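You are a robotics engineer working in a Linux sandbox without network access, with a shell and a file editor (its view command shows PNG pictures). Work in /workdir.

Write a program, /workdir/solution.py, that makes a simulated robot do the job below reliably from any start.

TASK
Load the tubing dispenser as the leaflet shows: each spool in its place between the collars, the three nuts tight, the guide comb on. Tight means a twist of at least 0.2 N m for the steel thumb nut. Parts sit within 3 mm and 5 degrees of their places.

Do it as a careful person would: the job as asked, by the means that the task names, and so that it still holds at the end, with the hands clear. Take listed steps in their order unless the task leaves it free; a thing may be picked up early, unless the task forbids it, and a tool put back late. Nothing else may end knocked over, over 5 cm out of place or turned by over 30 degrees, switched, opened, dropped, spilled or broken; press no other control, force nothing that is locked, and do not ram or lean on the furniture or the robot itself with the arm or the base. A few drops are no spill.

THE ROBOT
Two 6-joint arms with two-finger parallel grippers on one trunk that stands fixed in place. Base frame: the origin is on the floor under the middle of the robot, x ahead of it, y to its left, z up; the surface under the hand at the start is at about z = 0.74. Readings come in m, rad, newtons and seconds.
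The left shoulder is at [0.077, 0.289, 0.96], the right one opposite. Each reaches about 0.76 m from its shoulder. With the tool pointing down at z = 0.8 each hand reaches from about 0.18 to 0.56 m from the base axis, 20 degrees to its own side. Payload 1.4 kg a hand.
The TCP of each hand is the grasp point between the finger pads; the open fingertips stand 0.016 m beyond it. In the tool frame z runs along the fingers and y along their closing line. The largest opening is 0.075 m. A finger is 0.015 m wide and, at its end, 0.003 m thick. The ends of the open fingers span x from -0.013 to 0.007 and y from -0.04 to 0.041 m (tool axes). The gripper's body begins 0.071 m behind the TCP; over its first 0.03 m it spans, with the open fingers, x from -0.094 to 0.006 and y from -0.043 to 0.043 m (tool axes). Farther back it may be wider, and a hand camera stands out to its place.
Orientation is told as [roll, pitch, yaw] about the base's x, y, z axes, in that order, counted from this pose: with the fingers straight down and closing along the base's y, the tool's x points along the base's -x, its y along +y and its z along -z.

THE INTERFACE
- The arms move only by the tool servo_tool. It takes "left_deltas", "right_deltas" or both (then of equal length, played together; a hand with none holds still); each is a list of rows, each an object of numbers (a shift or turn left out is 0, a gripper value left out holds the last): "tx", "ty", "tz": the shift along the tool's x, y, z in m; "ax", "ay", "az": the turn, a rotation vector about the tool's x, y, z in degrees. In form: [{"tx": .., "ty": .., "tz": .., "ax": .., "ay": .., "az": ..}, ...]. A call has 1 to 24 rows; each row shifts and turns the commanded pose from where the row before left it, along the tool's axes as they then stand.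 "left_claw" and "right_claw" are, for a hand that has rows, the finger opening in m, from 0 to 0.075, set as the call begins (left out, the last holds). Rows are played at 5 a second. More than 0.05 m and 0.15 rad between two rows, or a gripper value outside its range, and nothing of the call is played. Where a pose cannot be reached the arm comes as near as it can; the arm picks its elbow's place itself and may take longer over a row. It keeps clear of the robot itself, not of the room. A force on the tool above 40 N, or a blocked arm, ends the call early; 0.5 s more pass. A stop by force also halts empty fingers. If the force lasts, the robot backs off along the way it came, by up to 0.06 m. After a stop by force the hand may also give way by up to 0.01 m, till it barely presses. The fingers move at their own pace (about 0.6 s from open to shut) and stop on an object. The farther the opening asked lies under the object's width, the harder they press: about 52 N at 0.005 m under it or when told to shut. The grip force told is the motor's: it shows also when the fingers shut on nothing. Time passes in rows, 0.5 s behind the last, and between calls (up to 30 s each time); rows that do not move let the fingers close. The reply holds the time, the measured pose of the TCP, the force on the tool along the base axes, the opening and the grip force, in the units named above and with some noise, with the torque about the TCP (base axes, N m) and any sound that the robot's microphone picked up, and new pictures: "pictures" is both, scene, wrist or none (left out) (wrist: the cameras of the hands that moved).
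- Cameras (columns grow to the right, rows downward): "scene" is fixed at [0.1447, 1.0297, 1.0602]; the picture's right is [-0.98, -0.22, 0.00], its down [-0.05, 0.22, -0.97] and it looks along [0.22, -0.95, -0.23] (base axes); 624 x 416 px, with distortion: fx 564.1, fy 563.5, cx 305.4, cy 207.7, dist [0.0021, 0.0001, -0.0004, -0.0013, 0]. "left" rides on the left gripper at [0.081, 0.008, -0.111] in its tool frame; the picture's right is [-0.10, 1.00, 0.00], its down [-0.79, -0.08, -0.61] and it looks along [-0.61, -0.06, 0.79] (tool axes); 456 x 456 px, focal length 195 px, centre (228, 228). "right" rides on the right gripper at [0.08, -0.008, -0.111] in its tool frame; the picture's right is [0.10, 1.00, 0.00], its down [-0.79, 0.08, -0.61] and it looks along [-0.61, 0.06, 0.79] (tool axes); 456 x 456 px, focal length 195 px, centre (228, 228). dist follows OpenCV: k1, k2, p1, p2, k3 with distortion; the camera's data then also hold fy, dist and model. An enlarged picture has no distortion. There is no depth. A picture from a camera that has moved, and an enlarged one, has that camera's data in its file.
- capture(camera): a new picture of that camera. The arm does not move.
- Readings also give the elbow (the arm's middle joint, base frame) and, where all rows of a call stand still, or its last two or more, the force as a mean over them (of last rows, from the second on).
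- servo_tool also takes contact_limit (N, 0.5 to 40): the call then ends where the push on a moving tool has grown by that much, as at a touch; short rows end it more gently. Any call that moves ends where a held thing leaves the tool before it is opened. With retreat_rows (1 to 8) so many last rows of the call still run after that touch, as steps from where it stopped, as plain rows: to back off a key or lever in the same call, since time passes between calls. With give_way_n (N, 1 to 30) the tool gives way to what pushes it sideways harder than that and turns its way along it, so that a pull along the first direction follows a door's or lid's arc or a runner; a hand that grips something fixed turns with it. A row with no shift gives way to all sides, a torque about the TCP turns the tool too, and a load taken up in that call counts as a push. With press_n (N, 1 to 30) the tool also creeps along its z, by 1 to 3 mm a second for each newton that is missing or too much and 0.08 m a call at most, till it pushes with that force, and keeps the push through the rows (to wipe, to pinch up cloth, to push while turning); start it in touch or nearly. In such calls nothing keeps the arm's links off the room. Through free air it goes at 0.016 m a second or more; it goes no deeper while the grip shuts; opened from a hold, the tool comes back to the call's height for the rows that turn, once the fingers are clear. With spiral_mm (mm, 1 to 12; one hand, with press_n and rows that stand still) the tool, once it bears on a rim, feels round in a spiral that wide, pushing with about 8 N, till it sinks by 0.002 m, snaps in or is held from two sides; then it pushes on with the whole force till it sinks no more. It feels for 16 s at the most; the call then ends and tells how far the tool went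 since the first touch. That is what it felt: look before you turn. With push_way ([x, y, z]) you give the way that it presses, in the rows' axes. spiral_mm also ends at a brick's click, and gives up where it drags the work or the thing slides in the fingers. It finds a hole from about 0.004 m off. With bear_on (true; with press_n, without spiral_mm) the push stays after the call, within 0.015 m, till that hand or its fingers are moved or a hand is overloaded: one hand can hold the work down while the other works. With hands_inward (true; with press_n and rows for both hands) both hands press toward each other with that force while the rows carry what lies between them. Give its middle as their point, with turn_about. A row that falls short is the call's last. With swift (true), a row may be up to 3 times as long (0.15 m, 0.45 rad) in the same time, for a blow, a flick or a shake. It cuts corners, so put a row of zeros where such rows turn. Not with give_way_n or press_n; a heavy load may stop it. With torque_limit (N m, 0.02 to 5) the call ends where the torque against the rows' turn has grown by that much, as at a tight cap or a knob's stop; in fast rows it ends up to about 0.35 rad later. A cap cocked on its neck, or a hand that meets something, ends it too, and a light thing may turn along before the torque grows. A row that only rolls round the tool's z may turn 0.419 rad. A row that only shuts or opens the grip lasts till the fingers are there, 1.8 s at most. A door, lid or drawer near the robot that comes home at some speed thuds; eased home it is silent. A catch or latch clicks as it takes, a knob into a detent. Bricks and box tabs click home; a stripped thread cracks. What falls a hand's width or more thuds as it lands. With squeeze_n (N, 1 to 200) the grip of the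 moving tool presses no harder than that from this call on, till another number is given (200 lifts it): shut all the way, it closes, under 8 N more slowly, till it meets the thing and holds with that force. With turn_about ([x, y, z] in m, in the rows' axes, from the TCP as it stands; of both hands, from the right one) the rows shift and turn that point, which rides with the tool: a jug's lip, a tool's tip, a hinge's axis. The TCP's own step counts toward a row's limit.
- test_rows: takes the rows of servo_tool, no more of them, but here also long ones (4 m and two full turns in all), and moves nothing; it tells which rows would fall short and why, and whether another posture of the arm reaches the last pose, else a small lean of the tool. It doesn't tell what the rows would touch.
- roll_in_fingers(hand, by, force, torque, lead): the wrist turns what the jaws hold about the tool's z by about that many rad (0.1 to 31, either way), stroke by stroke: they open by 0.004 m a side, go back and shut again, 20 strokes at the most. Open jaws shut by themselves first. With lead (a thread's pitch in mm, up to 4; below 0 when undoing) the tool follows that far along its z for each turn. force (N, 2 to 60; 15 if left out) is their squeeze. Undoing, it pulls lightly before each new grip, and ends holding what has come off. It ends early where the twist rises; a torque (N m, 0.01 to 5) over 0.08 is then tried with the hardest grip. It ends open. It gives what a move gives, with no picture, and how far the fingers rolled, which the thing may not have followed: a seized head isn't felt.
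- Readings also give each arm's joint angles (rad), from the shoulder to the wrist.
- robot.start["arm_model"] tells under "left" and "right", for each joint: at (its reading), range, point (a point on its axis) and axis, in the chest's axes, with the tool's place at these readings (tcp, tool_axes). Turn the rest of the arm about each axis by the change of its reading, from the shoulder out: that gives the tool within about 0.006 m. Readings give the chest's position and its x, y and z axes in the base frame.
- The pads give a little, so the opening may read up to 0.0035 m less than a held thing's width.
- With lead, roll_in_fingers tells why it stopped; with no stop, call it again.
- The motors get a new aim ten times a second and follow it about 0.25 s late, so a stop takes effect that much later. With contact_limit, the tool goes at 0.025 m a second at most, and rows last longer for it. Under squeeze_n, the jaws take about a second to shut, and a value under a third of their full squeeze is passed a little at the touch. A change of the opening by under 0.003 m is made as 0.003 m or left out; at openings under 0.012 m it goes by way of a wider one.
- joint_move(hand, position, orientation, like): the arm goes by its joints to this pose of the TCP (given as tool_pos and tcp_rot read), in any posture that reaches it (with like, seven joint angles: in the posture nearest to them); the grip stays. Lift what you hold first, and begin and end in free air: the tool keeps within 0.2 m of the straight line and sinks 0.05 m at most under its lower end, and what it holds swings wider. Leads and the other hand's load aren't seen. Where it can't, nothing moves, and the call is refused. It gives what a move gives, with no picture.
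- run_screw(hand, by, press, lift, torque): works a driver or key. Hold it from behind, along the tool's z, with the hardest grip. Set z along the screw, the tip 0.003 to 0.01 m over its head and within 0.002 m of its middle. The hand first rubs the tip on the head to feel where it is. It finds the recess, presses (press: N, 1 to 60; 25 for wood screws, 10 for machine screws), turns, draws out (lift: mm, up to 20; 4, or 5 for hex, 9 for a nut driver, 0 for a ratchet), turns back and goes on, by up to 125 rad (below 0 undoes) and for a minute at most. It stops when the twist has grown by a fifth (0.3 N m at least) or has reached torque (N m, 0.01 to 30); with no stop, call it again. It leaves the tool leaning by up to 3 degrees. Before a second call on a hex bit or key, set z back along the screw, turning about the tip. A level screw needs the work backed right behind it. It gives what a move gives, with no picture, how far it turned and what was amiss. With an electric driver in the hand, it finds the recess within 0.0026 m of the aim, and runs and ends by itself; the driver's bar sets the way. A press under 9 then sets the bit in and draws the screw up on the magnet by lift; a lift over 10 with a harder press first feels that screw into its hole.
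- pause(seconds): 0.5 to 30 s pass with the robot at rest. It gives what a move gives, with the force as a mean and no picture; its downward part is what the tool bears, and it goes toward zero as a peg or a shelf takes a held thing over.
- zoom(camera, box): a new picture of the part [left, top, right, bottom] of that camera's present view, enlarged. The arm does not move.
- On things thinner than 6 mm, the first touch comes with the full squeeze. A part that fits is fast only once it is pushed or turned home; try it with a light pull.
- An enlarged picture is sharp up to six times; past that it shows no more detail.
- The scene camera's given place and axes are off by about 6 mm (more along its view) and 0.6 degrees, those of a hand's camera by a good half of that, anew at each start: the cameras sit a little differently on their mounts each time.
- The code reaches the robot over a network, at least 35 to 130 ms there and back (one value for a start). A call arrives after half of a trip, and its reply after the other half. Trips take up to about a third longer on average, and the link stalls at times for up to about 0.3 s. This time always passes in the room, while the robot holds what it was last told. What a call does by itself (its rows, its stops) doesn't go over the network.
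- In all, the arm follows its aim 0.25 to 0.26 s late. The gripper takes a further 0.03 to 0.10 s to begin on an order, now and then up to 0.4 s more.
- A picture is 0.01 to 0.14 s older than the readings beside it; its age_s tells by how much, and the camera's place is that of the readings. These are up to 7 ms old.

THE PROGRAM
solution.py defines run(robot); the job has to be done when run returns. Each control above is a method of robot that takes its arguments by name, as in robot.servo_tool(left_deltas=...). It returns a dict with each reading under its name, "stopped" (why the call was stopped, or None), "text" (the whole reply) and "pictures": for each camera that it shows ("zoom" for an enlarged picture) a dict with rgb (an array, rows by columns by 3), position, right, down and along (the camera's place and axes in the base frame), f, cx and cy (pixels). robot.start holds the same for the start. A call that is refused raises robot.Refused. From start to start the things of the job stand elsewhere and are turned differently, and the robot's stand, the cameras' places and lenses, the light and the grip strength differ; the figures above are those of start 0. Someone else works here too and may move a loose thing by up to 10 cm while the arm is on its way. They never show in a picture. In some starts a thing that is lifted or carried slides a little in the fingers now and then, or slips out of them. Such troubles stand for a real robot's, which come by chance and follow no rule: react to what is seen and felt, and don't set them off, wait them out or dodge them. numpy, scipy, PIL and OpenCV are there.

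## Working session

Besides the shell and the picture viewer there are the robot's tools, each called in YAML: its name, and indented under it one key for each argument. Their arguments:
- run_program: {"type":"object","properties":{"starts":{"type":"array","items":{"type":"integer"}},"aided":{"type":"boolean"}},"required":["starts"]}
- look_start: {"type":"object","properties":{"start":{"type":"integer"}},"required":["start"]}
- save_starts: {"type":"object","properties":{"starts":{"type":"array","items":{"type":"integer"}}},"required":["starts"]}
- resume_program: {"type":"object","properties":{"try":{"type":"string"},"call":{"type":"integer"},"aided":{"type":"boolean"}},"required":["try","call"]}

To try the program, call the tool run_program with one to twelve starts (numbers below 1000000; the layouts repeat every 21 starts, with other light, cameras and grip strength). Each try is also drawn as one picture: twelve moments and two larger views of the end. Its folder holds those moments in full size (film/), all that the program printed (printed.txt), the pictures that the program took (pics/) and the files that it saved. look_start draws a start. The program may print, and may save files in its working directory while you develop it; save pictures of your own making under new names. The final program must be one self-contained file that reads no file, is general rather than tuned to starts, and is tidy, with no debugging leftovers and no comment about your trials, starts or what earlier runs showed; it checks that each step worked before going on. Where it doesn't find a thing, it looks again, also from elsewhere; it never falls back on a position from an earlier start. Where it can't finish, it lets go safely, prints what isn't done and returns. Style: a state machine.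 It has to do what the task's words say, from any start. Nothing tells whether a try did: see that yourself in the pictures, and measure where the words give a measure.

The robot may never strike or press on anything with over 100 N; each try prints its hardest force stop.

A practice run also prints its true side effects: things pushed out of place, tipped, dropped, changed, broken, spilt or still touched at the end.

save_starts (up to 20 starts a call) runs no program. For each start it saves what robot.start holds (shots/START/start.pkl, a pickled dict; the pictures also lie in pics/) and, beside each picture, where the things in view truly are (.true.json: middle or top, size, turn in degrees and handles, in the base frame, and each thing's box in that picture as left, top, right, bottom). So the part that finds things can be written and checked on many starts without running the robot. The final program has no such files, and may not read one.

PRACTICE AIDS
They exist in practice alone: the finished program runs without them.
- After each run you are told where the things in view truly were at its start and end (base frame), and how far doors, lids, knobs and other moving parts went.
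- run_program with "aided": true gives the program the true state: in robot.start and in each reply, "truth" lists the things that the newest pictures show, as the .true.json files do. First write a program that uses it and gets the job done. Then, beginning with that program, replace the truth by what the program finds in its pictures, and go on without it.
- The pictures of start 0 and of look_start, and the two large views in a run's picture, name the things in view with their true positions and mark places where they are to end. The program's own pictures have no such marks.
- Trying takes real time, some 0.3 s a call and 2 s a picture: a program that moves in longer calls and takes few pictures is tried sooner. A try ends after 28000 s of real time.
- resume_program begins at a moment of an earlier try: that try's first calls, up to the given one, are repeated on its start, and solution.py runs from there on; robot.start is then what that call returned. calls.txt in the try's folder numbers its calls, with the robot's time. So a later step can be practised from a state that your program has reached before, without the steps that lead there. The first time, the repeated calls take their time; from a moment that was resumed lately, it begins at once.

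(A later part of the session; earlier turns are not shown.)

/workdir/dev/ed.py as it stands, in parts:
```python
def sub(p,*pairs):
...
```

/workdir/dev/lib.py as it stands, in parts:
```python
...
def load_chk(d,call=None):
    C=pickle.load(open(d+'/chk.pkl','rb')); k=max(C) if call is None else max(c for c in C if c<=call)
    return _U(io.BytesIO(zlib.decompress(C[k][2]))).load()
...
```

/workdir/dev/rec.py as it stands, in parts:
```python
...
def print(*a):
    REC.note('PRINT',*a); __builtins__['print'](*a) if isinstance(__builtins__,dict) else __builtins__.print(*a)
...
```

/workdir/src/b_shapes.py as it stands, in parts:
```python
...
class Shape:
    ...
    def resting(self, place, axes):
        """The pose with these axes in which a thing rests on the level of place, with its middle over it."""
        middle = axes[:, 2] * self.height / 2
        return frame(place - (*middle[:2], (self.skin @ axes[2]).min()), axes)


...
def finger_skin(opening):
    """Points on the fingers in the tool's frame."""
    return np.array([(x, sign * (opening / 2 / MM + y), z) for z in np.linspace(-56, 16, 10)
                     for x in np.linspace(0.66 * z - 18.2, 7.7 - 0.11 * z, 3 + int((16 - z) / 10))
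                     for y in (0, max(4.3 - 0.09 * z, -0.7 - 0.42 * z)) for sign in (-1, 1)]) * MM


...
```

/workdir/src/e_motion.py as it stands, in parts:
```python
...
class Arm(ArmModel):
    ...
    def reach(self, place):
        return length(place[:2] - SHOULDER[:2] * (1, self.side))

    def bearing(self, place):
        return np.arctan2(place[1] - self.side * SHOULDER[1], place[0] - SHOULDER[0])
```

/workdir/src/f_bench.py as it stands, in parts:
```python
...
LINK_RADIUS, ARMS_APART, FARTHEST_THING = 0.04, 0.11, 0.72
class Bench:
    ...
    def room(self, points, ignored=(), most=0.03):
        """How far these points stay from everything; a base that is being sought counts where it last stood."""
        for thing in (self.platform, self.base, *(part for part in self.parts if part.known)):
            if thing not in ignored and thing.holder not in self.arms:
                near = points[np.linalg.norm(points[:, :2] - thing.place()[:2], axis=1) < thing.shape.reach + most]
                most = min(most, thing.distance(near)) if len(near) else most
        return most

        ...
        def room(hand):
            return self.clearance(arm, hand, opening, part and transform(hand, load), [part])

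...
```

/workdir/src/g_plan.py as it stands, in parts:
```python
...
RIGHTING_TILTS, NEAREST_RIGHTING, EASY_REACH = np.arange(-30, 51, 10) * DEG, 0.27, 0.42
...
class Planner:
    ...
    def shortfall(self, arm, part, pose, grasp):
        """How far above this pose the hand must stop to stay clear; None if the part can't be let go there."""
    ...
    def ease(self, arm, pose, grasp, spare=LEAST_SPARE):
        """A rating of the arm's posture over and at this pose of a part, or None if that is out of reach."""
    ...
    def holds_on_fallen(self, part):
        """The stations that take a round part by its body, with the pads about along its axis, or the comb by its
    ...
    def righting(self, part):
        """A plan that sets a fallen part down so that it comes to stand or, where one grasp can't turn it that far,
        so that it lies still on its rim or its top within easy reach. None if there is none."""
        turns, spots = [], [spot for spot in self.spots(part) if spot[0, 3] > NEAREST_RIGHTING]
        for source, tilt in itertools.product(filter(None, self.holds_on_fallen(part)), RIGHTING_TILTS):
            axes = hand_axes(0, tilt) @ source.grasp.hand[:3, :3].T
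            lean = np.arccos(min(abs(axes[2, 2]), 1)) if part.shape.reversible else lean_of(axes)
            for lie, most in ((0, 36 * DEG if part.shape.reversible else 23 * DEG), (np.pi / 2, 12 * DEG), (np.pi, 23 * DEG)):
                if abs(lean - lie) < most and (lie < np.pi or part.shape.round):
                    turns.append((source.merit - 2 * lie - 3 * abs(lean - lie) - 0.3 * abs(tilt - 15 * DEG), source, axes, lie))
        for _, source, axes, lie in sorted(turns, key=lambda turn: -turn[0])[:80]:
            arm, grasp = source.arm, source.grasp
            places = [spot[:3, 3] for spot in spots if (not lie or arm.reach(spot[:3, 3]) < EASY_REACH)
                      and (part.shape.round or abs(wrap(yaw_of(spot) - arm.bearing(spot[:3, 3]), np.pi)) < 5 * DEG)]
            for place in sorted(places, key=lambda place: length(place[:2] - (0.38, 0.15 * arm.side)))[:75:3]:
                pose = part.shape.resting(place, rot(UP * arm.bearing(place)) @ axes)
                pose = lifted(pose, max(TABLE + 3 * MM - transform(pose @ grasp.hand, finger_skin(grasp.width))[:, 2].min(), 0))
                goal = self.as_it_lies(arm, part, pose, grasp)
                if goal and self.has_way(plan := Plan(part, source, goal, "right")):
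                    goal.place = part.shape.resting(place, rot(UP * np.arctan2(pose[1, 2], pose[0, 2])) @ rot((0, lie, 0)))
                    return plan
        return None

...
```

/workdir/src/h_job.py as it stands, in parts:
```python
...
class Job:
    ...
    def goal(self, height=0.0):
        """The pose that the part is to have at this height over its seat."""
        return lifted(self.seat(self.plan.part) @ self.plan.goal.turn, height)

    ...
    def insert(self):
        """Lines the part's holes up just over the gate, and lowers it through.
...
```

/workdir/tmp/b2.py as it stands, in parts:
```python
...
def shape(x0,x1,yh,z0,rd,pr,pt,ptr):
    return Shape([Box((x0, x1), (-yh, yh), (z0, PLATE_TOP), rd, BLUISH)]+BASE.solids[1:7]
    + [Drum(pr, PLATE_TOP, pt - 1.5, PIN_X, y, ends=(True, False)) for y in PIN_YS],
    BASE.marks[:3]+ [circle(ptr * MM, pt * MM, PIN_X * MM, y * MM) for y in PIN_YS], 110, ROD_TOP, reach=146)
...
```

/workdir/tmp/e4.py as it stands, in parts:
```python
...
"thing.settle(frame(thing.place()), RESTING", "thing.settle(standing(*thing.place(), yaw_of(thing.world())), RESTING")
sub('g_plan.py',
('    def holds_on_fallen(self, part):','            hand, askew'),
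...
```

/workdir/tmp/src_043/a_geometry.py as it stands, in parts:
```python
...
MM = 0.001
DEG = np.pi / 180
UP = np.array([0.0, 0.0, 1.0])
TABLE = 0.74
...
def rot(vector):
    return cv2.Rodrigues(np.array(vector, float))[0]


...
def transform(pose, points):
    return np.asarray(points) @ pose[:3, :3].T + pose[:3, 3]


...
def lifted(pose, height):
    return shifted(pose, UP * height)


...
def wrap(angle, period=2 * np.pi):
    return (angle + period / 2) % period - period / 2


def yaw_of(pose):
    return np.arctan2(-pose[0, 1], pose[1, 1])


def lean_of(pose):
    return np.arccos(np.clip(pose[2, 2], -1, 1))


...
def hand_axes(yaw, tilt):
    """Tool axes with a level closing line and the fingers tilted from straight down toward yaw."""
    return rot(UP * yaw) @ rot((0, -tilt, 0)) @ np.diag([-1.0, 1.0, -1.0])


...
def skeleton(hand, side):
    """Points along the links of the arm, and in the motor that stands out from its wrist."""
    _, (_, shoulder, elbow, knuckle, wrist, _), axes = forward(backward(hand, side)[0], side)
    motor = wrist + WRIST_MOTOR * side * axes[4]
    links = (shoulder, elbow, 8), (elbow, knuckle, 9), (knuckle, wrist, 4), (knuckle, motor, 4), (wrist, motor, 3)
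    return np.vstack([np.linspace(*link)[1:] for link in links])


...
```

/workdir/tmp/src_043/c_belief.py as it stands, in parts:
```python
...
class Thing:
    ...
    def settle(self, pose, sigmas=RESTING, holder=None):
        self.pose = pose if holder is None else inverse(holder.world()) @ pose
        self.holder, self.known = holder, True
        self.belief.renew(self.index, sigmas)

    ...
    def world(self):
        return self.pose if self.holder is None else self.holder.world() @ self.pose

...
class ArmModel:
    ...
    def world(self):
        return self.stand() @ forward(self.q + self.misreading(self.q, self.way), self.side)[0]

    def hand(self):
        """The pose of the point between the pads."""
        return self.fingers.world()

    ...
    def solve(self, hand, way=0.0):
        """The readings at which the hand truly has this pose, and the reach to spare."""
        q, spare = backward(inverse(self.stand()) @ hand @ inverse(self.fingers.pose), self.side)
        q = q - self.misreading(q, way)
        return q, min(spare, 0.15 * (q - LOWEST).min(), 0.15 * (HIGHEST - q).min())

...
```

```bash
cd /workdir; cat src/f_bench.py
```

```text
# ---------------------------------------------------------------- the bench: seeing things and keeping clear of them

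ROD_SPOOLS = ("black", "red", "blue"), ("yellow", "green", "orange")
LAYERS = [("brass collar", 12, [None] * 3), ("spool", 24, ROD_SPOOLS[0]), ("spacer", 60, [None] * 3),
          ("spool", 78, ROD_SPOOLS[1]), ("white collar", 114, [None] * 3)]
STEPS = ([(kind, colour, np.array([0, y, z]) * MM) for kind, z, colours in LAYERS for colour, y in zip(colours, RODS)]
         + [("bar", None, np.array([0, 0, ROD_SHOULDER]) * MM)]
         + [("nut", None, np.array([0, y, ROD_SHOULDER + 12]) * MM) for y in RODS]
         + [("comb", None, np.array([PIN_X, 0, PLATE_TOP]) * MM)])
LOOKOUTS = [(0.36, 0.12, -20, 10), (0.47, 0.06, -30, 22), (0.56, 0.32, 0, 24), (0.4, 0.33, 3, 12),
            (0.27, 0.32, 0, 5), (0.26, 0.08, -40, 0), (0.6, 0.12, -20, 32), (0.64, 0.32, 0, 34)]
FIRST_ROUND, SECOND_ROUND, MAPPING_ROUND, PARKING = (0, 1, 2, 3, 4), (5, 6, 7), (5, 0, 7, 3), 4
TUMBLED, UPRIGHT = np.array([4 * MM, 4 * MM, 6 * MM, 6 * DEG, 6 * DEG, 6 * DEG]), 6 * DEG
LINK_RADIUS, ARMS_APART, FARTHEST_THING = 0.04, 0.11, 0.72


class Bench:
    """Both arms and all things."""

    def __init__(self, robot):
        self.belief = Belief()
        self.arms = [Arm(robot, self.belief, name) for name in ("right", "left")]
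        self.base = Thing(self.belief, "base", BASE)
        self.parts = [Thing(self.belief, kind, SHAPES[kind]) for kind, _, _ in STEPS]
        self.platform = Thing(self.belief, "platform", PLATFORM)
        self.bare, self.misleading = np.zeros(cells(TABLE_CELL).shape[:2], bool), []
        for arm in self.arms:
            View(arm, robot.start["pictures"][arm.name]).fit([arm.fingers], [], [arm.fingers])

    def known(self):
        return [thing for thing in (self.base, *self.parts) if thing.known and (thing.holder is not self.base or self.base.known)]

    def missing(self):
        return [thing for thing in (self.base, *self.parts) if not thing.known]

    def obstacles(self):
        return [self.platform, *self.known()]

    def observe(self, view, *sought):
        """Corrects the belief by a view; gives the score and the number of samples of each thing in it."""
        return dict.fromkeys(sought, (0.0, 0)) | self.fit(view, [thing for thing in self.known() if view.frames(thing.skin())], sought)

    def fit(self, view, things, sought):
        """Fits things to a view, and reads the colour of the spools that show well."""
        scores = view.fit(things, self.obstacles(), sought)
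        for thing, (score, count) in scores.items():
            if thing.kind == "spool" and score > GOOD_SCORE and count > 25:
                thing.colour = spool_colour(view, thing, self.obstacles()) or thing.colour
        return scores

    def rate(self, view, thing):
        """Corrects the belief by a view; gives how well it shows a thing, or that together with what it bears."""
        group = [thing] + [part for part in self.known() if part.holder is thing]
        found = self.observe(view, *group)
        scores, counts = np.array([found[each] for each in group]).T
        return max(scores[0] * (counts[0] > 15), scores @ counts / counts.sum() if counts.sum() > 30 else 0.0)

    def confirm(self, arm, thing, around=0.0, also=(), least=CLEAR_SCORE, guesses=()):
        """Whether an enlarged picture of a thing, and of further points, shows it where it should be or at one
        of the guesses. Unless the first fit is sure, the arm's pose is doubted too, and found anew by the base
        if that bears the thing."""
        points = np.vstack([thing.skin(), *also])
        view = arm.look(np.vstack([points + around * offset for offset in (*np.eye(3)[:2], *-np.eye(3)[:2])]))
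        before, poses = self.belief.snapshot(), [thing.world(), *guesses]
        fits = [(least, before), (self.rate(view, thing), self.belief.snapshot())]
        if guesses or fits[1][0] < SURE_SCORE:
            for pose in poses:
                self.belief.restore(before)
                thing.pose = thing.pose @ inverse(thing.world()) @ pose
                arm.doubt()
                if thing.holder is not self.base or self.rate(view, self.base) > GOOD_SCORE:
                    fits.append((self.rate(view, thing) - 0.03, self.belief.snapshot()))
        score, after = max(fits, key=lambda fit: fit[0])
        REC.note("   confirm", thing.kind, np.array([fit[0] for fit in fits[1:]]) * 100)
        self.belief.restore(after)
        return score > least

    def discover(self, view):
        """Drops the loose parts that a view doesn't bear out, and takes up the missing things that it shows."""
        for thing, (score, count) in self.observe(view, *self.known()[:1]).items():
            if thing in self.parts and thing.holder is None and count > 60 and score < 0.2:
                thing.known = False
        found = [(merit + (kind == "base"), kind, pose) for kind in {thing.kind for thing in self.missing()}
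                 for merit, pose in (round_candidates if SHAPES[kind].round else long_candidates)(view, kind)]
        for merit, kind, pose in sorted(found, key=lambda each: -each[0]):
            shape = SHAPES[kind]
            if shape.round:
                on_plate = along_sight(view, pose, TABLE + PLATE_TOP * MM)
                pose = (on_plate if self.base.known and self.base.distance(on_plate[None, :3, 3]) < 2 * MM
                        else along_sight(view, pose, floor_under(view, pose, shape)))
            thing = next((thing for thing in self.missing() if thing.kind == kind and not thing.fallen), None)
            if thing and merit > 0.45 and self.may_be_at(kind, pose) and self.is_free(thing, pose):
                thing.settle(pose, RESTING * (3, 3, 1, 1, 1, 1))
                thing.colour = None
                score, count = self.fit(view, [thing], [thing])[thing]
                thing.known = (score > GOOD_SCORE and count > (25 if shape.round else 100) and self.is_free(thing, thing.world())
                               and (kind != "bar" or bar_holes_show(view, thing.world())))

    def lies(self, view, thing, place, guesses):
        """The lies of a thing near this place that an enlarged picture bears out, the likeliest first,
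        each as its pose and the belief that goes with it."""
        close = view.arm.look(place + (2.4 if thing.shape.round else 1.3) * thing.shape.skin)
        before, fits = self.belief.snapshot(), []
        near = [pose for pose in guesses if length(pose[:2, 3] - place[:2]) < 1.5 * thing.shape.width]
        for pose in near[-4:] + likely_lies(close, thing, place, self.obstacles()):
            thing.settle(pose, TUMBLED)
            self.fit(close, [thing], [thing])
            score = all_round_score(close, thing, self.obstacles())
            REC.note("   lie", score, transform(thing.world(), UP * thing.shape.height / 2) / MM, thing.world()[:3, 2] * 100) if score > 0.35 else None
            if score > GOOD_SCORE and self.is_free(thing, thing.world()):
                fits.append((score, thing.world(), self.belief.snapshot()))
            self.belief.restore(before)
        return [fit[1:] for fit in sorted(fits, key=lambda fit: -fit[0])]

    def seek_fallen(self, view, thing, guesses):
        """Looks for a thing that may lie in any way. It is found when its likeliest lie agrees with one of
        the guesses, which are what earlier views have borne out."""
        others, earlier = [other for other in self.obstacles() if other is not self.base], list(guesses)
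        places = [np.array([*pose[:2, 3], TABLE]) for pose in earlier[-1:] if view.frames(transform(pose, thing.shape.skin))]
        places += [place for place in odd_places(view, thing, others) if all(length(place - there) > 0.015 for there in places)]
        for place in [place for place in places if self.may_be_at(thing.kind, frame(place))][:3]:
            lies = self.lies(view, thing, place, earlier)
            if lies and any(thing.shape.lies_alike(lies[0][0], pose) for pose in earlier):
                self.belief.restore(lies[0][1])
                if lean_of(thing.world()) < UPRIGHT:
                    thing.settle(standing(*thing.place(), yaw_of(thing.world())), RESTING + (0, 0, 3 * MM, 0, 0, 0))
                thing.doubt(TUMBLED / 2 * (lean_of(thing.world()) > 0))
                return
            guesses += [pose for pose, _ in lies[1::-1]]

    def is_free(self, thing, pose):
        """Whether no other thing takes up the core of one at this pose."""
        core = transform(pose, 0.6 * thing.shape.skin + 0.2 * thing.shape.height * UP)
        return all(other.distance(core) > 0 for other in self.known() if other is not thing)

    def may_be_at(self, kind, pose):
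        """Whether this pose is within reach, and no such thing has been sought there in vain."""
        return (min(arm.reach(pose[:3, 3]) for arm in self.arms) < FARTHEST_THING
                and all(gap(pose, there)[0] > 0.02 for each, there in self.misleading if each == kind))

    def go_to(self, arm, hand):
        """Whether there was a way for the hand to this pose."""
        try:
            self.park(self.other(arm))
            self.travel(arm, hand)
        except NoWay:
            return False
        return True

    def map_table(self, part):
        """Finds out afresh where the table is bare, but for this part."""
        places = cells(TABLE_CELL)
        local = transform(inverse(part.world()), np.dstack([places, np.full(places.shape[:2], TABLE + 5 * MM)]))
        seen = np.min([solid.distance(local.reshape(-1, 3)) for solid in part.shape.solids], axis=0) < 0.016
        for arm, number in itertools.product(self.arms, MAPPING_ROUND):
            if self.go_to(arm, self.lookout(arm, number)):
                view = arm.look()
                self.discover(view)
                seen |= bare_table(view).ravel()
        self.bare = cv2.erode(seen.reshape(places.shape[:2]).astype(np.uint8), np.ones((5, 5))) > 0

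    def is_bare(self, points):
        index = np.round((points[:, :2] - AREA[0]) / TABLE_CELL).astype(int)
        return (index >= 0).all() and (index < self.bare.shape).all() and self.bare[tuple(index.T)].all()

    def at_rim(self, points):
        """Whether some of these points are on the bare table and some are not, as on both sides of a tray's rim."""
        return len({self.is_bare(point[None]) for point in points}) > 1

    def lookout(self, arm, number):
        x, y, yaw, tilt = LOOKOUTS[number]
        return arm.gaze(np.array([x, arm.side * y, TABLE]), 0.35, arm.side * yaw * DEG, tilt * DEG)

    def outlooks(self, arm, place):
        """Poses of a hand from which it sees this place from different sides."""
        poses = []
        for turn in (0, -0.5, 0.5):
            options = [arm.gaze(place, distance, arm.bearing(place) + turn, tilt * DEG)
                       for distance in (0.22, 0.28, 0.34) for tilt in (12, 24, 36, 48, 0, -12, -24)]
            poses += [hand for hand in options if arm.solve(hand)[1] > 0.01 and abs(hand[1, 3]) < max(SHOULDER[1], abs(place[1]))
                      and arm.sees(hand, place[None] - (0.012, 0, 0)) and self.clearance(arm, hand, arm.opening) > 0.025][:1]
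        return poses

    def other(self, arm):
        return self.arms[arm is self.arms[0]]

    def park(self, arm):
        if gap(arm.hand(), self.lookout(arm, PARKING))[0] > 0.03:
            self.travel(arm, self.lookout(arm, PARKING))

    def room(self, points, ignored=(), most=0.03):
        """How far these points stay from everything; a base that is being sought counts where it last stood."""
        for thing in (self.platform, self.base, *(part for part in self.parts if part.known)):
            if thing not in ignored and thing.holder not in self.arms:
                near = points[np.linalg.norm(points[:, :2] - thing.place()[:2], axis=1) < thing.shape.reach + most]
                most = min(most, thing.distance(near)) if len(near) else most
        return most

    def clearance(self, arm, hand, opening, load=None, ignored=()):
        """How far the arm stays from everything, with the points load that it carries."""
        body = transform(hand, BODY_SKIN)
        points = np.vstack([body, transform(hand, finger_skin(opening))] + ([] if load is None else [load]))
        return min(body[:, 2].min() - TRAY_RIM, self.room(points, ignored), self.elbow_room(arm, hand),
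                   self.room(skeleton(hand, arm.side), [*ignored, self.platform], 0.03 + LINK_RADIUS) - LINK_RADIUS)

    def elbow_room(self, arm, hand):
        """How far the arm stays from the other one when that is parked."""
        own, other = (np.vstack([skeleton(pose, side), transform(pose, HAND_CORE)])
                      for pose, side in ((hand, arm.side), (self.lookout(self.other(arm), PARKING), -arm.side)))
        return np.linalg.norm(own[:, None] - other, axis=2).min() - ARMS_APART

    def way(self, arm, start, goal, opening, part=None, hold=None):
        """The stops of the shortest clear way of a hand, two at the most between its ends, or None.
        It may carry a part; hold is its pose in the frame of that. Straight over an end, or behind it along
        the fingers, the room there will do."""
        load = part and transform(inverse(hold), part.shape.skin)

        def room(hand):
            return self.clearance(arm, hand, opening, part and transform(hand, load), [part])

        def needed(hand, end, free):
            offset = hand[:3, 3] - end[:3, 3]
            return free - 2 * MM + 0.25 * min(length(offset - np.clip(offset @ out, 0, 0.06) * out) for out in (UP, -end[:3, 2]))

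        @functools.cache
        def is_clear(first, last, margin):
            poses = arm.route(stops[first], stops[last])
            poses += [between(before, after, 0.5) for before, after in zip([stops[first], *poses], poses)]
            return all(hand[2, 3] > min(start[2, 3], goal[2, 3]) - 0.015
                       and room(hand) > min(margin, *(needed(hand, end, free) for end, free in ends)) for hand in poses)

        ends = [(start, room(start)), (goal, room(goal))]
        stops = [start, goal] + [stop for hand in (start, between(start, goal, 0.5), goal) for stop in arm.above(hand)]
        apart = [[np.dot(gap(first, last), (1, 0.1)) + 0.03 for last in stops] for first in stops]
        for margin in (0.018, 0.006):
            free = [number for number in range(2, len(stops)) if room(stops[number]) > margin]
            ways = [(0, *via, 1) for count in range(3) for via in itertools.permutations(free, count)]
            for way in sorted(ways, key=lambda way: sum(apart[first][last] for first, last in zip(way, way[1:]))):
                if all(is_clear(first, last, margin) for first, last in sorted(zip(way, way[1:]), key=min)):
                    REC.note("   way", way, margin)
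                    return [stops[number] for number in way]
        return None

    def travel(self, arm, goal):
        """Takes the hand and its load to goal."""
        start, part = arm.hand(), arm.load()
        stops = self.way(arm, start, goal, arm.opening, part, part and inverse(part.world()) @ start)
        if stops is None:
            raise NoWay(f"the {arm.name} arm has no clear way")
        arm.follow(arm.route(*stops))
        if gap(arm.hand(), goal)[0] > 0.025:
            raise Trouble(f"the {arm.name} arm has not come to the end of its way")
```

```bash
cd /workdir; for s in 8 3 2; do echo "--- $s"; grep -v "fit \|way\|confirm" runs/046_start$s/notes.txt | cut -c1-190 | tail -42 | head -42; done 2>/dev/null | head -130
```

```text
--- 8
[66]    land [0.4 2.4] high [2.9]
[66] == pick
[68] == carry
[68] == set_aside
[73] == search
[76]    lie 0.79 [361.7 119.4 747.7] [-85.7  51.5   0.4]
[76]    lie 0.80 [361.9 119.7 747.7] [-85.7  51.5   0.3]
[76] == choose
[76] == choose_righting
[94] == approach comb left tilt 10 ->10 merit 1.19 right [37.5 11.2 74.8] [37.3 13.3] lean 90 -> 90
[100]    land [ 1.  -0.4] high [2.5]
[100] == pick
[102] == carry
[102] == set_aside
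[107] == search
[110]    lie 0.78 [361.6 139.3 747. ] [-88.4  46.7   0.4]
[110]    lie 0.80 [361.8 139.1 747. ] [-88.4  46.7   0.4]
[110] == choose
[110] == choose_righting
[128] == approach comb left tilt 10 ->10 merit 1.19 right [37.4 13.3 74.8] [37.3 11.2] lean 91 -> 91
[134]    land [-0.2  1. ] high [3.3]
[136]    land [0.  0.3] high [2.]
[136] == pick
[138] == carry
[138] == set_aside
[143] == search
[146]    lie 0.80 [360.8 119.2 747.6] [-86.   51.    0.4]
[146]    lie 0.79 [360.8 119.1 747.6] [-86.   51.    0.5]
[146] == choose
[146] == choose_righting
[164] == approach comb left tilt 10 ->10 merit 1.18 right [37.4 11.2 74.8] [37.3 13.3] lean 91 -> 91
[170]    land [-1.1  1.1] high [3.1]
[172]    land [-1.   0.3] high [1.1]
[172] == pick
[174] == carry
[174] == set_aside
[179] == search
[182]    lie 0.80 [361.7 139.8 746.9] [-88.3  46.9  -0. ]
[182]    lie 0.79 [361.8 140.1 746.9] [-88.3  46.8  -0. ]
[182] == choose
[182] == choose_righting
[200] PRINT DROP comb at 33 FAILED [92, 90, 91, 91] 167 [374. 133. 748.]
--- 3
[40]    lie 0.80 [312.2  57.3 755.9] [ -1.8  -0.  100. ]
[40]    lie 0.80 [312.   57.6 755.9] [ -1.8  -0.  100. ]
[40] == choose
[40] == choose_righting
[40] PRINT DROP comb at 33 ok [] 7 [312.  58. 741.]
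[47]    land [ 0.7 -0.4] high [-0.9]
[50]    slid 1 [0.1 0.9]
[53] PRINT DROPPED comb [324.3  58.9 787.2]
[53] == recover
[54] == search
[61]    lie 0.45 [355.3  51.5 744.6] [99.3 -9.2  7. ]
[65]    lie 0.80 [350.8  58.  760.3] [99.7 -7.1  1.6]
[65]    lie 0.80 [350.5  57.5 760.3] [99.7 -7.1  1.4]
[69]    lie 0.67 [350.1  56.3 761.2] [99.8 -6.6  0.3]
[69]    lie 0.67 [349.3  57.1 761.5] [99.8 -6.6 -0.2]
[69]    lie 0.67 [349.2  57.1 761.5] [99.8 -6.6 -0.2]
[101] == choose
[101] == choose_righting
[118] == approach comb right tilt 20 ->20 merit 0.94 right [33.7  6.2 75.9] [ 32.6 -18.6] lean 88 -> 88
[125]    land [0.7 0.3] high [-1.6]
[125] == pick
[127] == carry
[127] == set_aside
[132] == search
[135]    lie 0.71 [ 342.4 -179.3  749.2] [91.9 39.4 -0.2]
[135]    lie 0.70 [ 342.9 -179.4  749.2] [91.9 39.5 -0.1]
[135] == choose
[135] == choose_righting
[152] == approach comb right tilt 30 ->50 merit 0.66 right [ 33.  -18.4  74.8] [ 33.8 -18.1] lean 88 -> 8
[156] PRINT Step 20: the comb is not where it was.
[156] == recover
[157] == search
[173]    lie 0.81 [ 273.9 -244.2  747.5] [95.5 29.6  0.3]
[188]    lie 0.62 [ 274.  -244.7  752.8] [95.5 29.6  0.6]
[188] == choose
[188] == choose_righting
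[205] == approach comb right tilt 30 ->50 merit 0.40 right [ 26.  -24.9  75.3] [ 33.8 -18.1] lean 89 -> 9
[212]    land [-1. -1.] high [-1.5]
[212] == pick
[214] STOPPED stopped in row 5 (right hand): the held thing left the tool; the commanded pose is now the measured one
[214] PRINT Step 20: the right arm was stopped in row 5 (right hand): the held thing left the tool; the commanded pose is now the measured one.
[214] PRINT DROP comb at 53 FAILED [88, 88, 89] 161 [ 258. -249.  784.]
--- 2
[147] == search
[150]    lie 0.38 [470.1  17.9 749.7] [-99.6  -1.2  -9.2]
[151]    lie 0.37 [470.3  17.9 749.5] [-99.7  -1.4  -8.2]
[154]    lie 0.42 [468.9  17.3 752.7] [-98.8  -3.1 -15.3]
[155]    lie 0.40 [468.9  17.4 752.9] [-97.5  -2.6 -22.2]
[159]    lie 0.43 [470.1  21.4 743.9] [-97.3  -1.8  22.9]
[173]    lie 0.41 [469.4  17.7 753.4] [-91.5  -2.4 -40.2]
[185]    lie 0.39 [470.9  19.  748.6] [-98.5  -2.3 -17.1]
[186]    lie 0.40 [470.5  18.6 749. ] [-98.6  -2.  -16.3]
[190]    lie 0.38 [470.4  19.  746.9] [-100.    -1.9   -2. ]
[203]    lie 0.52 [470.   18.4 750.4] [-94.9  -2.3 -31.3]
[204]    lie 0.53 [470.1  18.4 749.7] [-95.1  -2.3 -30.7]
[207]    lie 0.47 [470.3  18.3 745.7] [-99.9  -2.6   4.3]
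[208]    lie 0.46 [470.2  18.3 745.3] [-99.9  -2.4   3.5]
[214]    lie 0.38 [470.5  18.  750.2] [-97.   -2.3 -24.2]
[218] == choose
[218] PRINT Step 20: no comb is to be found.
[218] == recover
[219] == search
[259] == choose
[259] PRINT Step 20: no comb is to be found.
[259] == recover
[260] == search
[263]    lie 0.35 [469.6  18.1 752.3] [-99.8  -3.1  -5.8]
[267]    lie 0.42 [468.9  17.6 752.8] [-98.9  -2.8 -14.8]
[268]    lie 0.43 [468.9  17.7 753.1] [-97.8  -2.4 -20.7]
[271]    lie 0.44 [470.1  21.3 744. ] [-97.1  -1.8  23.8]
[272]    lie 0.41 [470.2  21.2 743.7] [-97.2  -2.1  23.5]
[275]    lie 0.37 [471.4  19.7 749.3] [-95.3  -4.9 -30. ]
[286]    lie 0.43 [469.9  18.7 753.3] [-91.2  -2.5 -41. ]
[298]    lie 0.41 [471.1  20.3 748.1] [-96.6  -2.7 -25.6]
[299]    lie 0.39 [471.7  20.6 746.7] [-97.7  -3.  -21. ]
[302]    lie 0.37 [470.4  18.9 747.3] [-99.9  -2.   -3.9]
[303]    lie 0.35 [470.5  19.2 746.6] [-99.9  -2.1  -2.8]
[316]    lie 0.52 [470.   18.1 750.9] [-94.   -2.2 -34. ]
[317]    lie 0.53 [470.6  18.1 749.3] [-96.3  -2.3 -26.8]
[320]    lie 0.49 [470.3  18.2 745.5] [-99.9  -2.5   3.7]
[321]    lie 0.45 [470.   18.3 745.7] [-99.9  -2.5   4.4]
[327]    lie 0.36 [470.8  17.9 749.7] [-97.3  -2.4 -22.8]
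[331] == choose
[331] PRINT Step 20: no comb is to be found.
[331] PRINT DROP comb at 33 FAILED [] 298 [421.  18. 825.]
```

```bash
cd /workdir; cat > tmp/q4.py <<'E'
import sys; sys.path.insert(0,'/workdir/dev')
from lib import *
class R:
    def note(s,*a): pass
REC=R()
job=load_chk('runs/'+sys.argv[1],int(sys.argv[2]))
P,B=job.planner,job.bench
part=[p for p in B.parts if p.kind=='comb'][0]
print(part.place(), B.base.place())
src=list(filter(None,P.holds_on_fallen(part)))
for s in src: 
    h=s.pose@s.grasp.hand; print(s.arm.name,'z',h[:3,2],'merit %.2f'%s.merit, s.arm.solve(h)[0])
spots=[s for s in P.spots(part) if s[0,3]>NEAREST_RIGHTING]; print(len(spots))
for s in src:
  for tilt in RIGHTING_TILTS:
    axes=hand_axes(0,tilt)@s.grasp.hand[:3,:3].T
    if lean_of(axes)<23*DEG:
        arm,grasp=s.arm,s.grasp
        places=[sp[:3,3] for sp in spots if abs(wrap(yaw_of(sp)-arm.bearing(sp[:3,3]),np.pi))<5*DEG]
        print(arm.name,tilt/DEG,lean_of(axes)/DEG,len(places))
        for place in places[::4]:
            pose = part.shape.resting(place, rot(UP * arm.bearing(place)) @ axes)
            pose = lifted(pose, max(TABLE + 3 * MM - transform(pose @ grasp.hand, finger_skin(grasp.width))[:, 2].min(), 0))
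            print('   ',place[:2],P.ease(arm,pose,grasp),P.shortfall(arm,part,pose,grasp),B.room(skeleton(pose @ grasp.hand, arm.side), [part, B.platform], 0.1) - LINK_RADIUS)
E
python3 tmp/q4.py 046_start8 164 | head -70; sed -n 60,179p src/a_geometry.py
```

```text
[0.37 0.11 0.75] [0.48 0.02 0.74]
right z [-0.15  0.09 -0.98] merit -0.15 [ 0.97  1.28  0.64  1.22  1.36 -1.67]
right z [ 0.15 -0.09 -0.98] merit -0.16 [0.91 1.31 0.59 1.22 1.71 1.42]
right z [ 0.29 -0.17 -0.94] merit -0.13 [0.97 1.28 0.64 1.2  1.89 1.48]
left z [-0. -0. -1.] merit 0.99 [ 0.57  0.69  1.81  0.55  1.6  -0.02]
left z [ 0.15 -0.09 -0.98] merit 0.99 [ 0.57  0.56  2.03  0.28  1.6  -0.02]
left z [ 0.29 -0.17 -0.94] merit 0.99 [ 0.57  0.45  2.24  0.01  1.6  -0.02]
left z [ 0.43 -0.26 -0.87] merit 0.99 [ 0.58  0.38  2.44 -0.3   1.6  -0.02]
left z [ 0.55 -0.33 -0.77] merit 0.99 [ 0.58  0.37  2.62 -0.64  1.61 -0.02]
600
left -29.999999999999996 21.207203392363503 8
    [0.32 0.08] 0.4003817801218624 None -0.004488727267655618
    [0.34 0.12] 0.6003103662750292 None -0.03308755753206655


def between(first, last, part):
    turn = rotvec(first[:3, :3].T @ last[:3, :3])
    return frame(first[:3, 3] + part * (last[:3, 3] - first[:3, 3]), first[:3, :3] @ rot(part * turn))


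def gap(first, last):
    """Distance and angle between two poses."""
    return length(last[:3, 3] - first[:3, 3]), length(rotvec(first[:3, :3].T @ last[:3, :3]))


def length(vector):
    return float(np.linalg.norm(vector))


def wrap(angle, period=2 * np.pi):
    return (angle + period / 2) % period - period / 2


def yaw_of(pose):
    return np.arctan2(-pose[0, 1], pose[1, 1])


def lean_of(pose):
    return np.arccos(np.clip(pose[2, 2], -1, 1))


def angles_of(hand):
    """Roll, pitch and yaw of a hand, as the robot tells them."""
    turn = hand[:3, :3] @ hand_axes(0, 0)
    return np.array([np.arctan2(turn[2, 1], turn[2, 2]), -np.arcsin(turn[2, 0]), np.arctan2(turn[1, 0], turn[0, 0])])


def hand_axes(yaw, tilt):
    """Tool axes with a level closing line and the fingers tilted from straight down toward yaw."""
    return rot(UP * yaw) @ rot((0, -tilt, 0)) @ np.diag([-1.0, 1.0, -1.0])


def twists(points, axes):
    """Velocity at the origin and spin (6 x n) of unit turns about these axes through these points."""
    return np.concatenate([np.cross(points, axes), axes], axis=-1).T


def free_twists(pose, axes):
    """Twists of the shifts along, and the turns about, these axes at the origin of pose."""
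    return np.hstack([np.vstack([axes, np.zeros((3, 3))]), twists(pose[:3, 3], axes.T)])


# ---------------------------------------------------------------- kinematics of one arm

SHOULDER = np.array([0.06, 0.3, 0.96])
SHOULDER_OUT, UPPER_ARM, FOREARM, WRIST, ELBOW_BEND = 0.02, 0.264, 0.2522, 0.0741, 0.2402
WRIST_TO_TCP, WRIST_MOTOR = np.array([0.0439, 0.0, 0.1662]), 0.056
LOWEST = np.array([-2.583, -1.536, 0.035, -1.536, 0.035, -2.059])
HIGHEST = np.array([3.019, 2.059, 3.054, 1.536, 3.107, 2.059])
LINK_WEIGHTS = np.array([13.7, 9.8, 4.4, 3.9, 5.9])


def arm_plane(azimuth):
    cos, sin = np.cos(azimuth), np.sin(azimuth)
    return np.array([cos, sin, 0.0]), np.array([-sin, cos, 0.0])


def forward(q, side):
    """Tool pose, and a point on and the direction of each joint's axis; side is 1 on the left."""
    out, across = arm_plane(-side * q[0])

    def ray(angle):
        return np.sin(angle) * out + np.cos(angle) * UP

    root = SHOULDER * (1, side, 1)
    shoulder = root + SHOULDER_OUT * out
    elbow = shoulder + UPPER_ARM * ray(q[1])
    knuckle = elbow + FOREARM * ray(q[1] + q[2] - ELBOW_BEND)
    pitch = q[1] + q[2] + q[3]
    wrist = knuckle + WRIST * ray(pitch)
    swing = side * ray(pitch - np.pi / 2)
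    axes = (rot(swing * (q[4] - np.pi / 2)) @ np.stack([-side * swing, across, ray(pitch)], 1)
            @ rot(-side * q[5] * UP))
    return (frame(wrist + axes @ WRIST_TO_TCP, axes),
            np.array([root, shoulder, elbow, knuckle, wrist, wrist]),
            np.array([-side * UP, across, across, across, swing, -side * axes[:, 2]]))


def backward(pose, side):
    """Joint angles for a tool pose, and how much farther the arm could stretch."""
    axes = pose[:3, :3]
    wrist = pose[:3, 3] - axes @ WRIST_TO_TCP - SHOULDER * (1, side, 1)
    azimuth = np.arctan2(wrist[1], wrist[0])
    out, across = arm_plane(azimuth)
    pitch = np.arctan2(axes[:, 2] @ out, axes[2, 2]) % (2 * np.pi)
    along, normal = np.sin(pitch) * out + np.cos(pitch) * UP, np.sin(pitch) * UP - np.cos(pitch) * out
    swing = np.arcsin(np.clip(axes[:, 2] @ across, -1, 1))
    far, high = wrist @ out - SHOULDER_OUT - WRIST * np.sin(pitch), wrist[2] - WRIST * np.cos(pitch)
    span = np.hypot(far, high)
    bend = np.arccos(np.clip((span ** 2 - UPPER_ARM ** 2 - FOREARM ** 2) / (2 * UPPER_ARM * FOREARM), -1, 1))
    raised = np.arctan2(far, high) - np.arctan2(FOREARM * np.sin(bend), UPPER_ARM + FOREARM * np.cos(bend))
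    roll = (rot(normal * swing) @ np.stack([-normal, across, along], 1)).T @ axes
    q = np.array([-side * azimuth, raised, bend + ELBOW_BEND, pitch - raised - bend - ELBOW_BEND,
                  np.pi / 2 + side * swing, -side * np.arctan2(roll[1, 0], roll[0, 0])])
    return q, UPPER_ARM + FOREARM - span


def skeleton(hand, side):
    """Points along the links of the arm, and in the motor that stands out from its wrist."""
    _, (_, shoulder, elbow, knuckle, wrist, _), axes = forward(backward(hand, side)[0], side)
    motor = wrist + WRIST_MOTOR * side * axes[4]
    links = (shoulder, elbow, 8), (elbow, knuckle, 9), (knuckle, wrist, 4), (knuckle, motor, 4), (wrist, motor, 3)
    return np.vstack([np.linspace(*link)[1:] for link in links])


def gravity_torques(q, side):
    pose, points, axes = forward(q, side)
    centres = np.vstack([(points[1:4] + points[2:5]) / 2, points[4] + np.outer([0.02, 0.075], pose[:3, 2])])
    levers = centres[None] - points[:, None]
    torques = levers[..., 0] * axes[:, 1:2] - levers[..., 1] * axes[:, :1]
    return (np.triu(torques, -1) * LINK_WEIGHTS).sum(1)
```

```bash
cd /workdir; cp -r src tmp/src_046; python3 - <<'E'
import sys; sys.path.insert(0,'/workdir/dev')
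from ed import sub
sub('g_plan.py',
'''        so that it lies still on its rim or its top within easy reach. None if there is none."""
        turns, spots = [], [spot for spot in self.spots(part) if spot[0, 3] > NEAREST_RIGHTING]
        for source, tilt in itertools.product(filter(None, self.holds_on_fallen(part)), RIGHTING_TILTS):
            axes = hand_axes(0, tilt) @ source.grasp.hand[:3, :3].T
''',
'''        so that it lies still within easy reach, the comb with its teeth away from the robot. None if there is none."""
        turns, spots = [], [spot for spot in self.spots(part) if spot[0, 3] > NEAREST_RIGHTING]
        yaws = [0] if part.shape.round else np.array([0, -90, 90]) * DEG
        for source, yaw, tilt in itertools.product(filter(None, self.holds_on_fallen(part)), yaws, RIGHTING_TILTS):
            axes = hand_axes(yaw, tilt) @ source.grasp.hand[:3, :3].T
''',
'''                    turns.append((source.merit - 2 * lie - 3 * abs(lean - lie) - 0.3 * abs(tilt - 15 * DEG), source, axes, lie))
''',
'''                    merit = source.merit - 2 * lie - 3 * abs(lean - lie) - 0.3 * abs(tilt - 15 * DEG)
                    turns.append((merit + axes[0, 2] * (not part.shape.round), source, axes, lie))
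''',
'''                      and (part.shape.round or abs(wrap(yaw_of(spot) - arm.bearing(spot[:3, 3]), np.pi)) < 5 * DEG)]
''',
'''                      and (part.shape.round or abs(wrap(yaw_of(spot) - yaw_of(axes) - arm.bearing(spot[:3, 3]), np.pi)) < 5 * DEG)]
''')
E
cat > tmp/q5.py <<'E'
import sys; sys.path.insert(0,'/workdir/dev')
from lib import *
class R:
    def note(s,*a): pass
REC=R()
job=load_chk('runs/'+sys.argv[1],int(sys.argv[2]))
P,B=job.planner,job.bench
part=[p for p in B.parts if p.kind=='comb'][0]
for k in range(4):
    t=time.time(); plan=P.righting(part)
    if plan is None: print('none'); break
    print(plan.arm.name,'from',part.place()[:2],part.world()[:3,2],'hand',(plan.source.pose@plan.grasp.hand)[:3,2],'to',plan.goal.pose[:2,3],plan.goal.pose[:3,2],'hand',(plan.goal.pose@plan.grasp.hand)[:3,2],plan.arm.solve(plan.goal.pose@plan.grasp.hand)[0],time.time()-t)
    part.settle(plan.goal.place)
    if lean_of(plan.goal.place)<0.1: break
E
python3 tmp/q5.py 046_start8 164; python3 tmp/q5.py 046_start3 118;  python3 tmp/q5.py 046_start3 205
```

```text
Traceback (most recent call last):
  File "/workdir/tmp/q5.py", line 10, in <module>
    t=time.time(); plan=P.righting(part)
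                        ~~~~~~~~~~^^^^^^
  File "/workdir/src/g_plan.py", line 228, in righting
    if goal and self.has_way(plan := Plan(part, source, goal, "right")):
                ~~~~~~~~~~~~^^^^^^^^^^^^^^^^^^^^^^^^^^^^^^^^^^^^^^^^^^^
  File "/workdir/src/g_plan.py", line 148, in has_way
    return self.bench.way(plan.arm, start, goal, plan.grasp.width, plan.part, plan.grasp.hand) is not None
           ~~~~~~~~~~~~~~^^^^^^^^^^^^^^^^^^^^^^^^^^^^^^^^^^^^^^^^^^^^^^^^^^^^^^^^^^^^^^^^^^^^^
  File "/workdir/src/f_bench.py", line 240, in way
    REC.note("   way", way, margin)
    ^^^
NameError: name 'REC' is not defined
Traceback (most recent call last):
  File "/workdir/tmp/q5.py", line 10, in <module>
    t=time.time(); plan=P.righting(part)
                        ~~~~~~~~~~^^^^^^
  File "/workdir/src/g_plan.py", line 228, in righting
    if goal and self.has_way(plan := Plan(part, source, goal, "right")):
                ~~~~~~~~~~~~^^^^^^^^^^^^^^^^^^^^^^^^^^^^^^^^^^^^^^^^^^^
  File "/workdir/src/g_plan.py", line 148, in has_way
    return self.bench.way(plan.arm, start, goal, plan.grasp.width, plan.part, plan.grasp.hand) is not None
           ~~~~~~~~~~~~~~^^^^^^^^^^^^^^^^^^^^^^^^^^^^^^^^^^^^^^^^^^^^^^^^^^^^^^^^^^^^^^^^^^^^^
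  File "/workdir/src/f_bench.py", line 240, in way
    REC.note("   way", way, margin)
    ^^^
NameError: name 'REC' is not defined
Traceback (most recent call last):
  File "/workdir/tmp/q5.py", line 10, in <module>
    t=time.time(); plan=P.righting(part)
                        ~~~~~~~~~~^^^^^^
  File "/workdir/src/g_plan.py", line 228, in righting
    if goal and self.has_way(plan := Plan(part, source, goal, "right")):
                ~~~~~~~~~~~~^^^^^^^^^^^^^^^^^^^^^^^^^^^^^^^^^^^^^^^^^^^
  File "/workdir/src/g_plan.py", line 148, in has_way
    return self.bench.way(plan.arm, start, goal, plan.grasp.width, plan.part, plan.grasp.hand) is not None
           ~~~~~~~~~~~~~~^^^^^^^^^^^^^^^^^^^^^^^^^^^^^^^^^^^^^^^^^^^^^^^^^^^^^^^^^^^^^^^^^^^^^
  File "/workdir/src/f_bench.py", line 240, in way
    REC.note("   way", way, margin)
    ^^^
NameError: name 'REC' is not defined
```

```bash
cd /workdir; sed -i 's/^REC=R()/import lib; lib.REC=R()/' tmp/q5.py; python3 tmp/q5.py 046_start8 164; python3 tmp/q5.py 046_start3 118;  python3 tmp/q5.py 046_start3 205
```

```text
left from [0.37 0.11] [-0.86  0.51 -0.02] hand [ 0.55 -0.33 -0.77] to [ 0.32 -0.04] [0.29 0.22 0.93] hand [ 0.4   0.3  -0.87] [ 1.24  0.99  1.36  0.86  2.09 -1.26] 1.9544198513031006
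right from [0.34 0.06] [ 1.   -0.06  0.04] hand [ 0.34 -0.02 -0.94] to [ 0.33 -0.19] [0.92 0.39 0.04] hand [ 0.31  0.13 -0.94] [ 0.46  0.37  2.4  -0.    1.62  0.04] 2.0358080863952637
right from [ 0.33 -0.19] [0.92 0.39 0.  ] hand [-0.46 -0.2  -0.87] to [ 0.34 -0.18] [0.16 0.07 0.98] hand [ 0.7   0.3  -0.64] [ 0.48  0.31  2.96 -1.03  1.67  0.05] 1.795534610748291
right from [ 0.26 -0.25] [0.95 0.3  0.01] hand [-0.48 -0.15 -0.87] to [ 0.34 -0.16] [0.14 0.07 0.99] hand [ 0.69  0.34 -0.64] [ 0.54  0.31  2.91 -0.98  1.66  0.04] 1.6813554763793945
```

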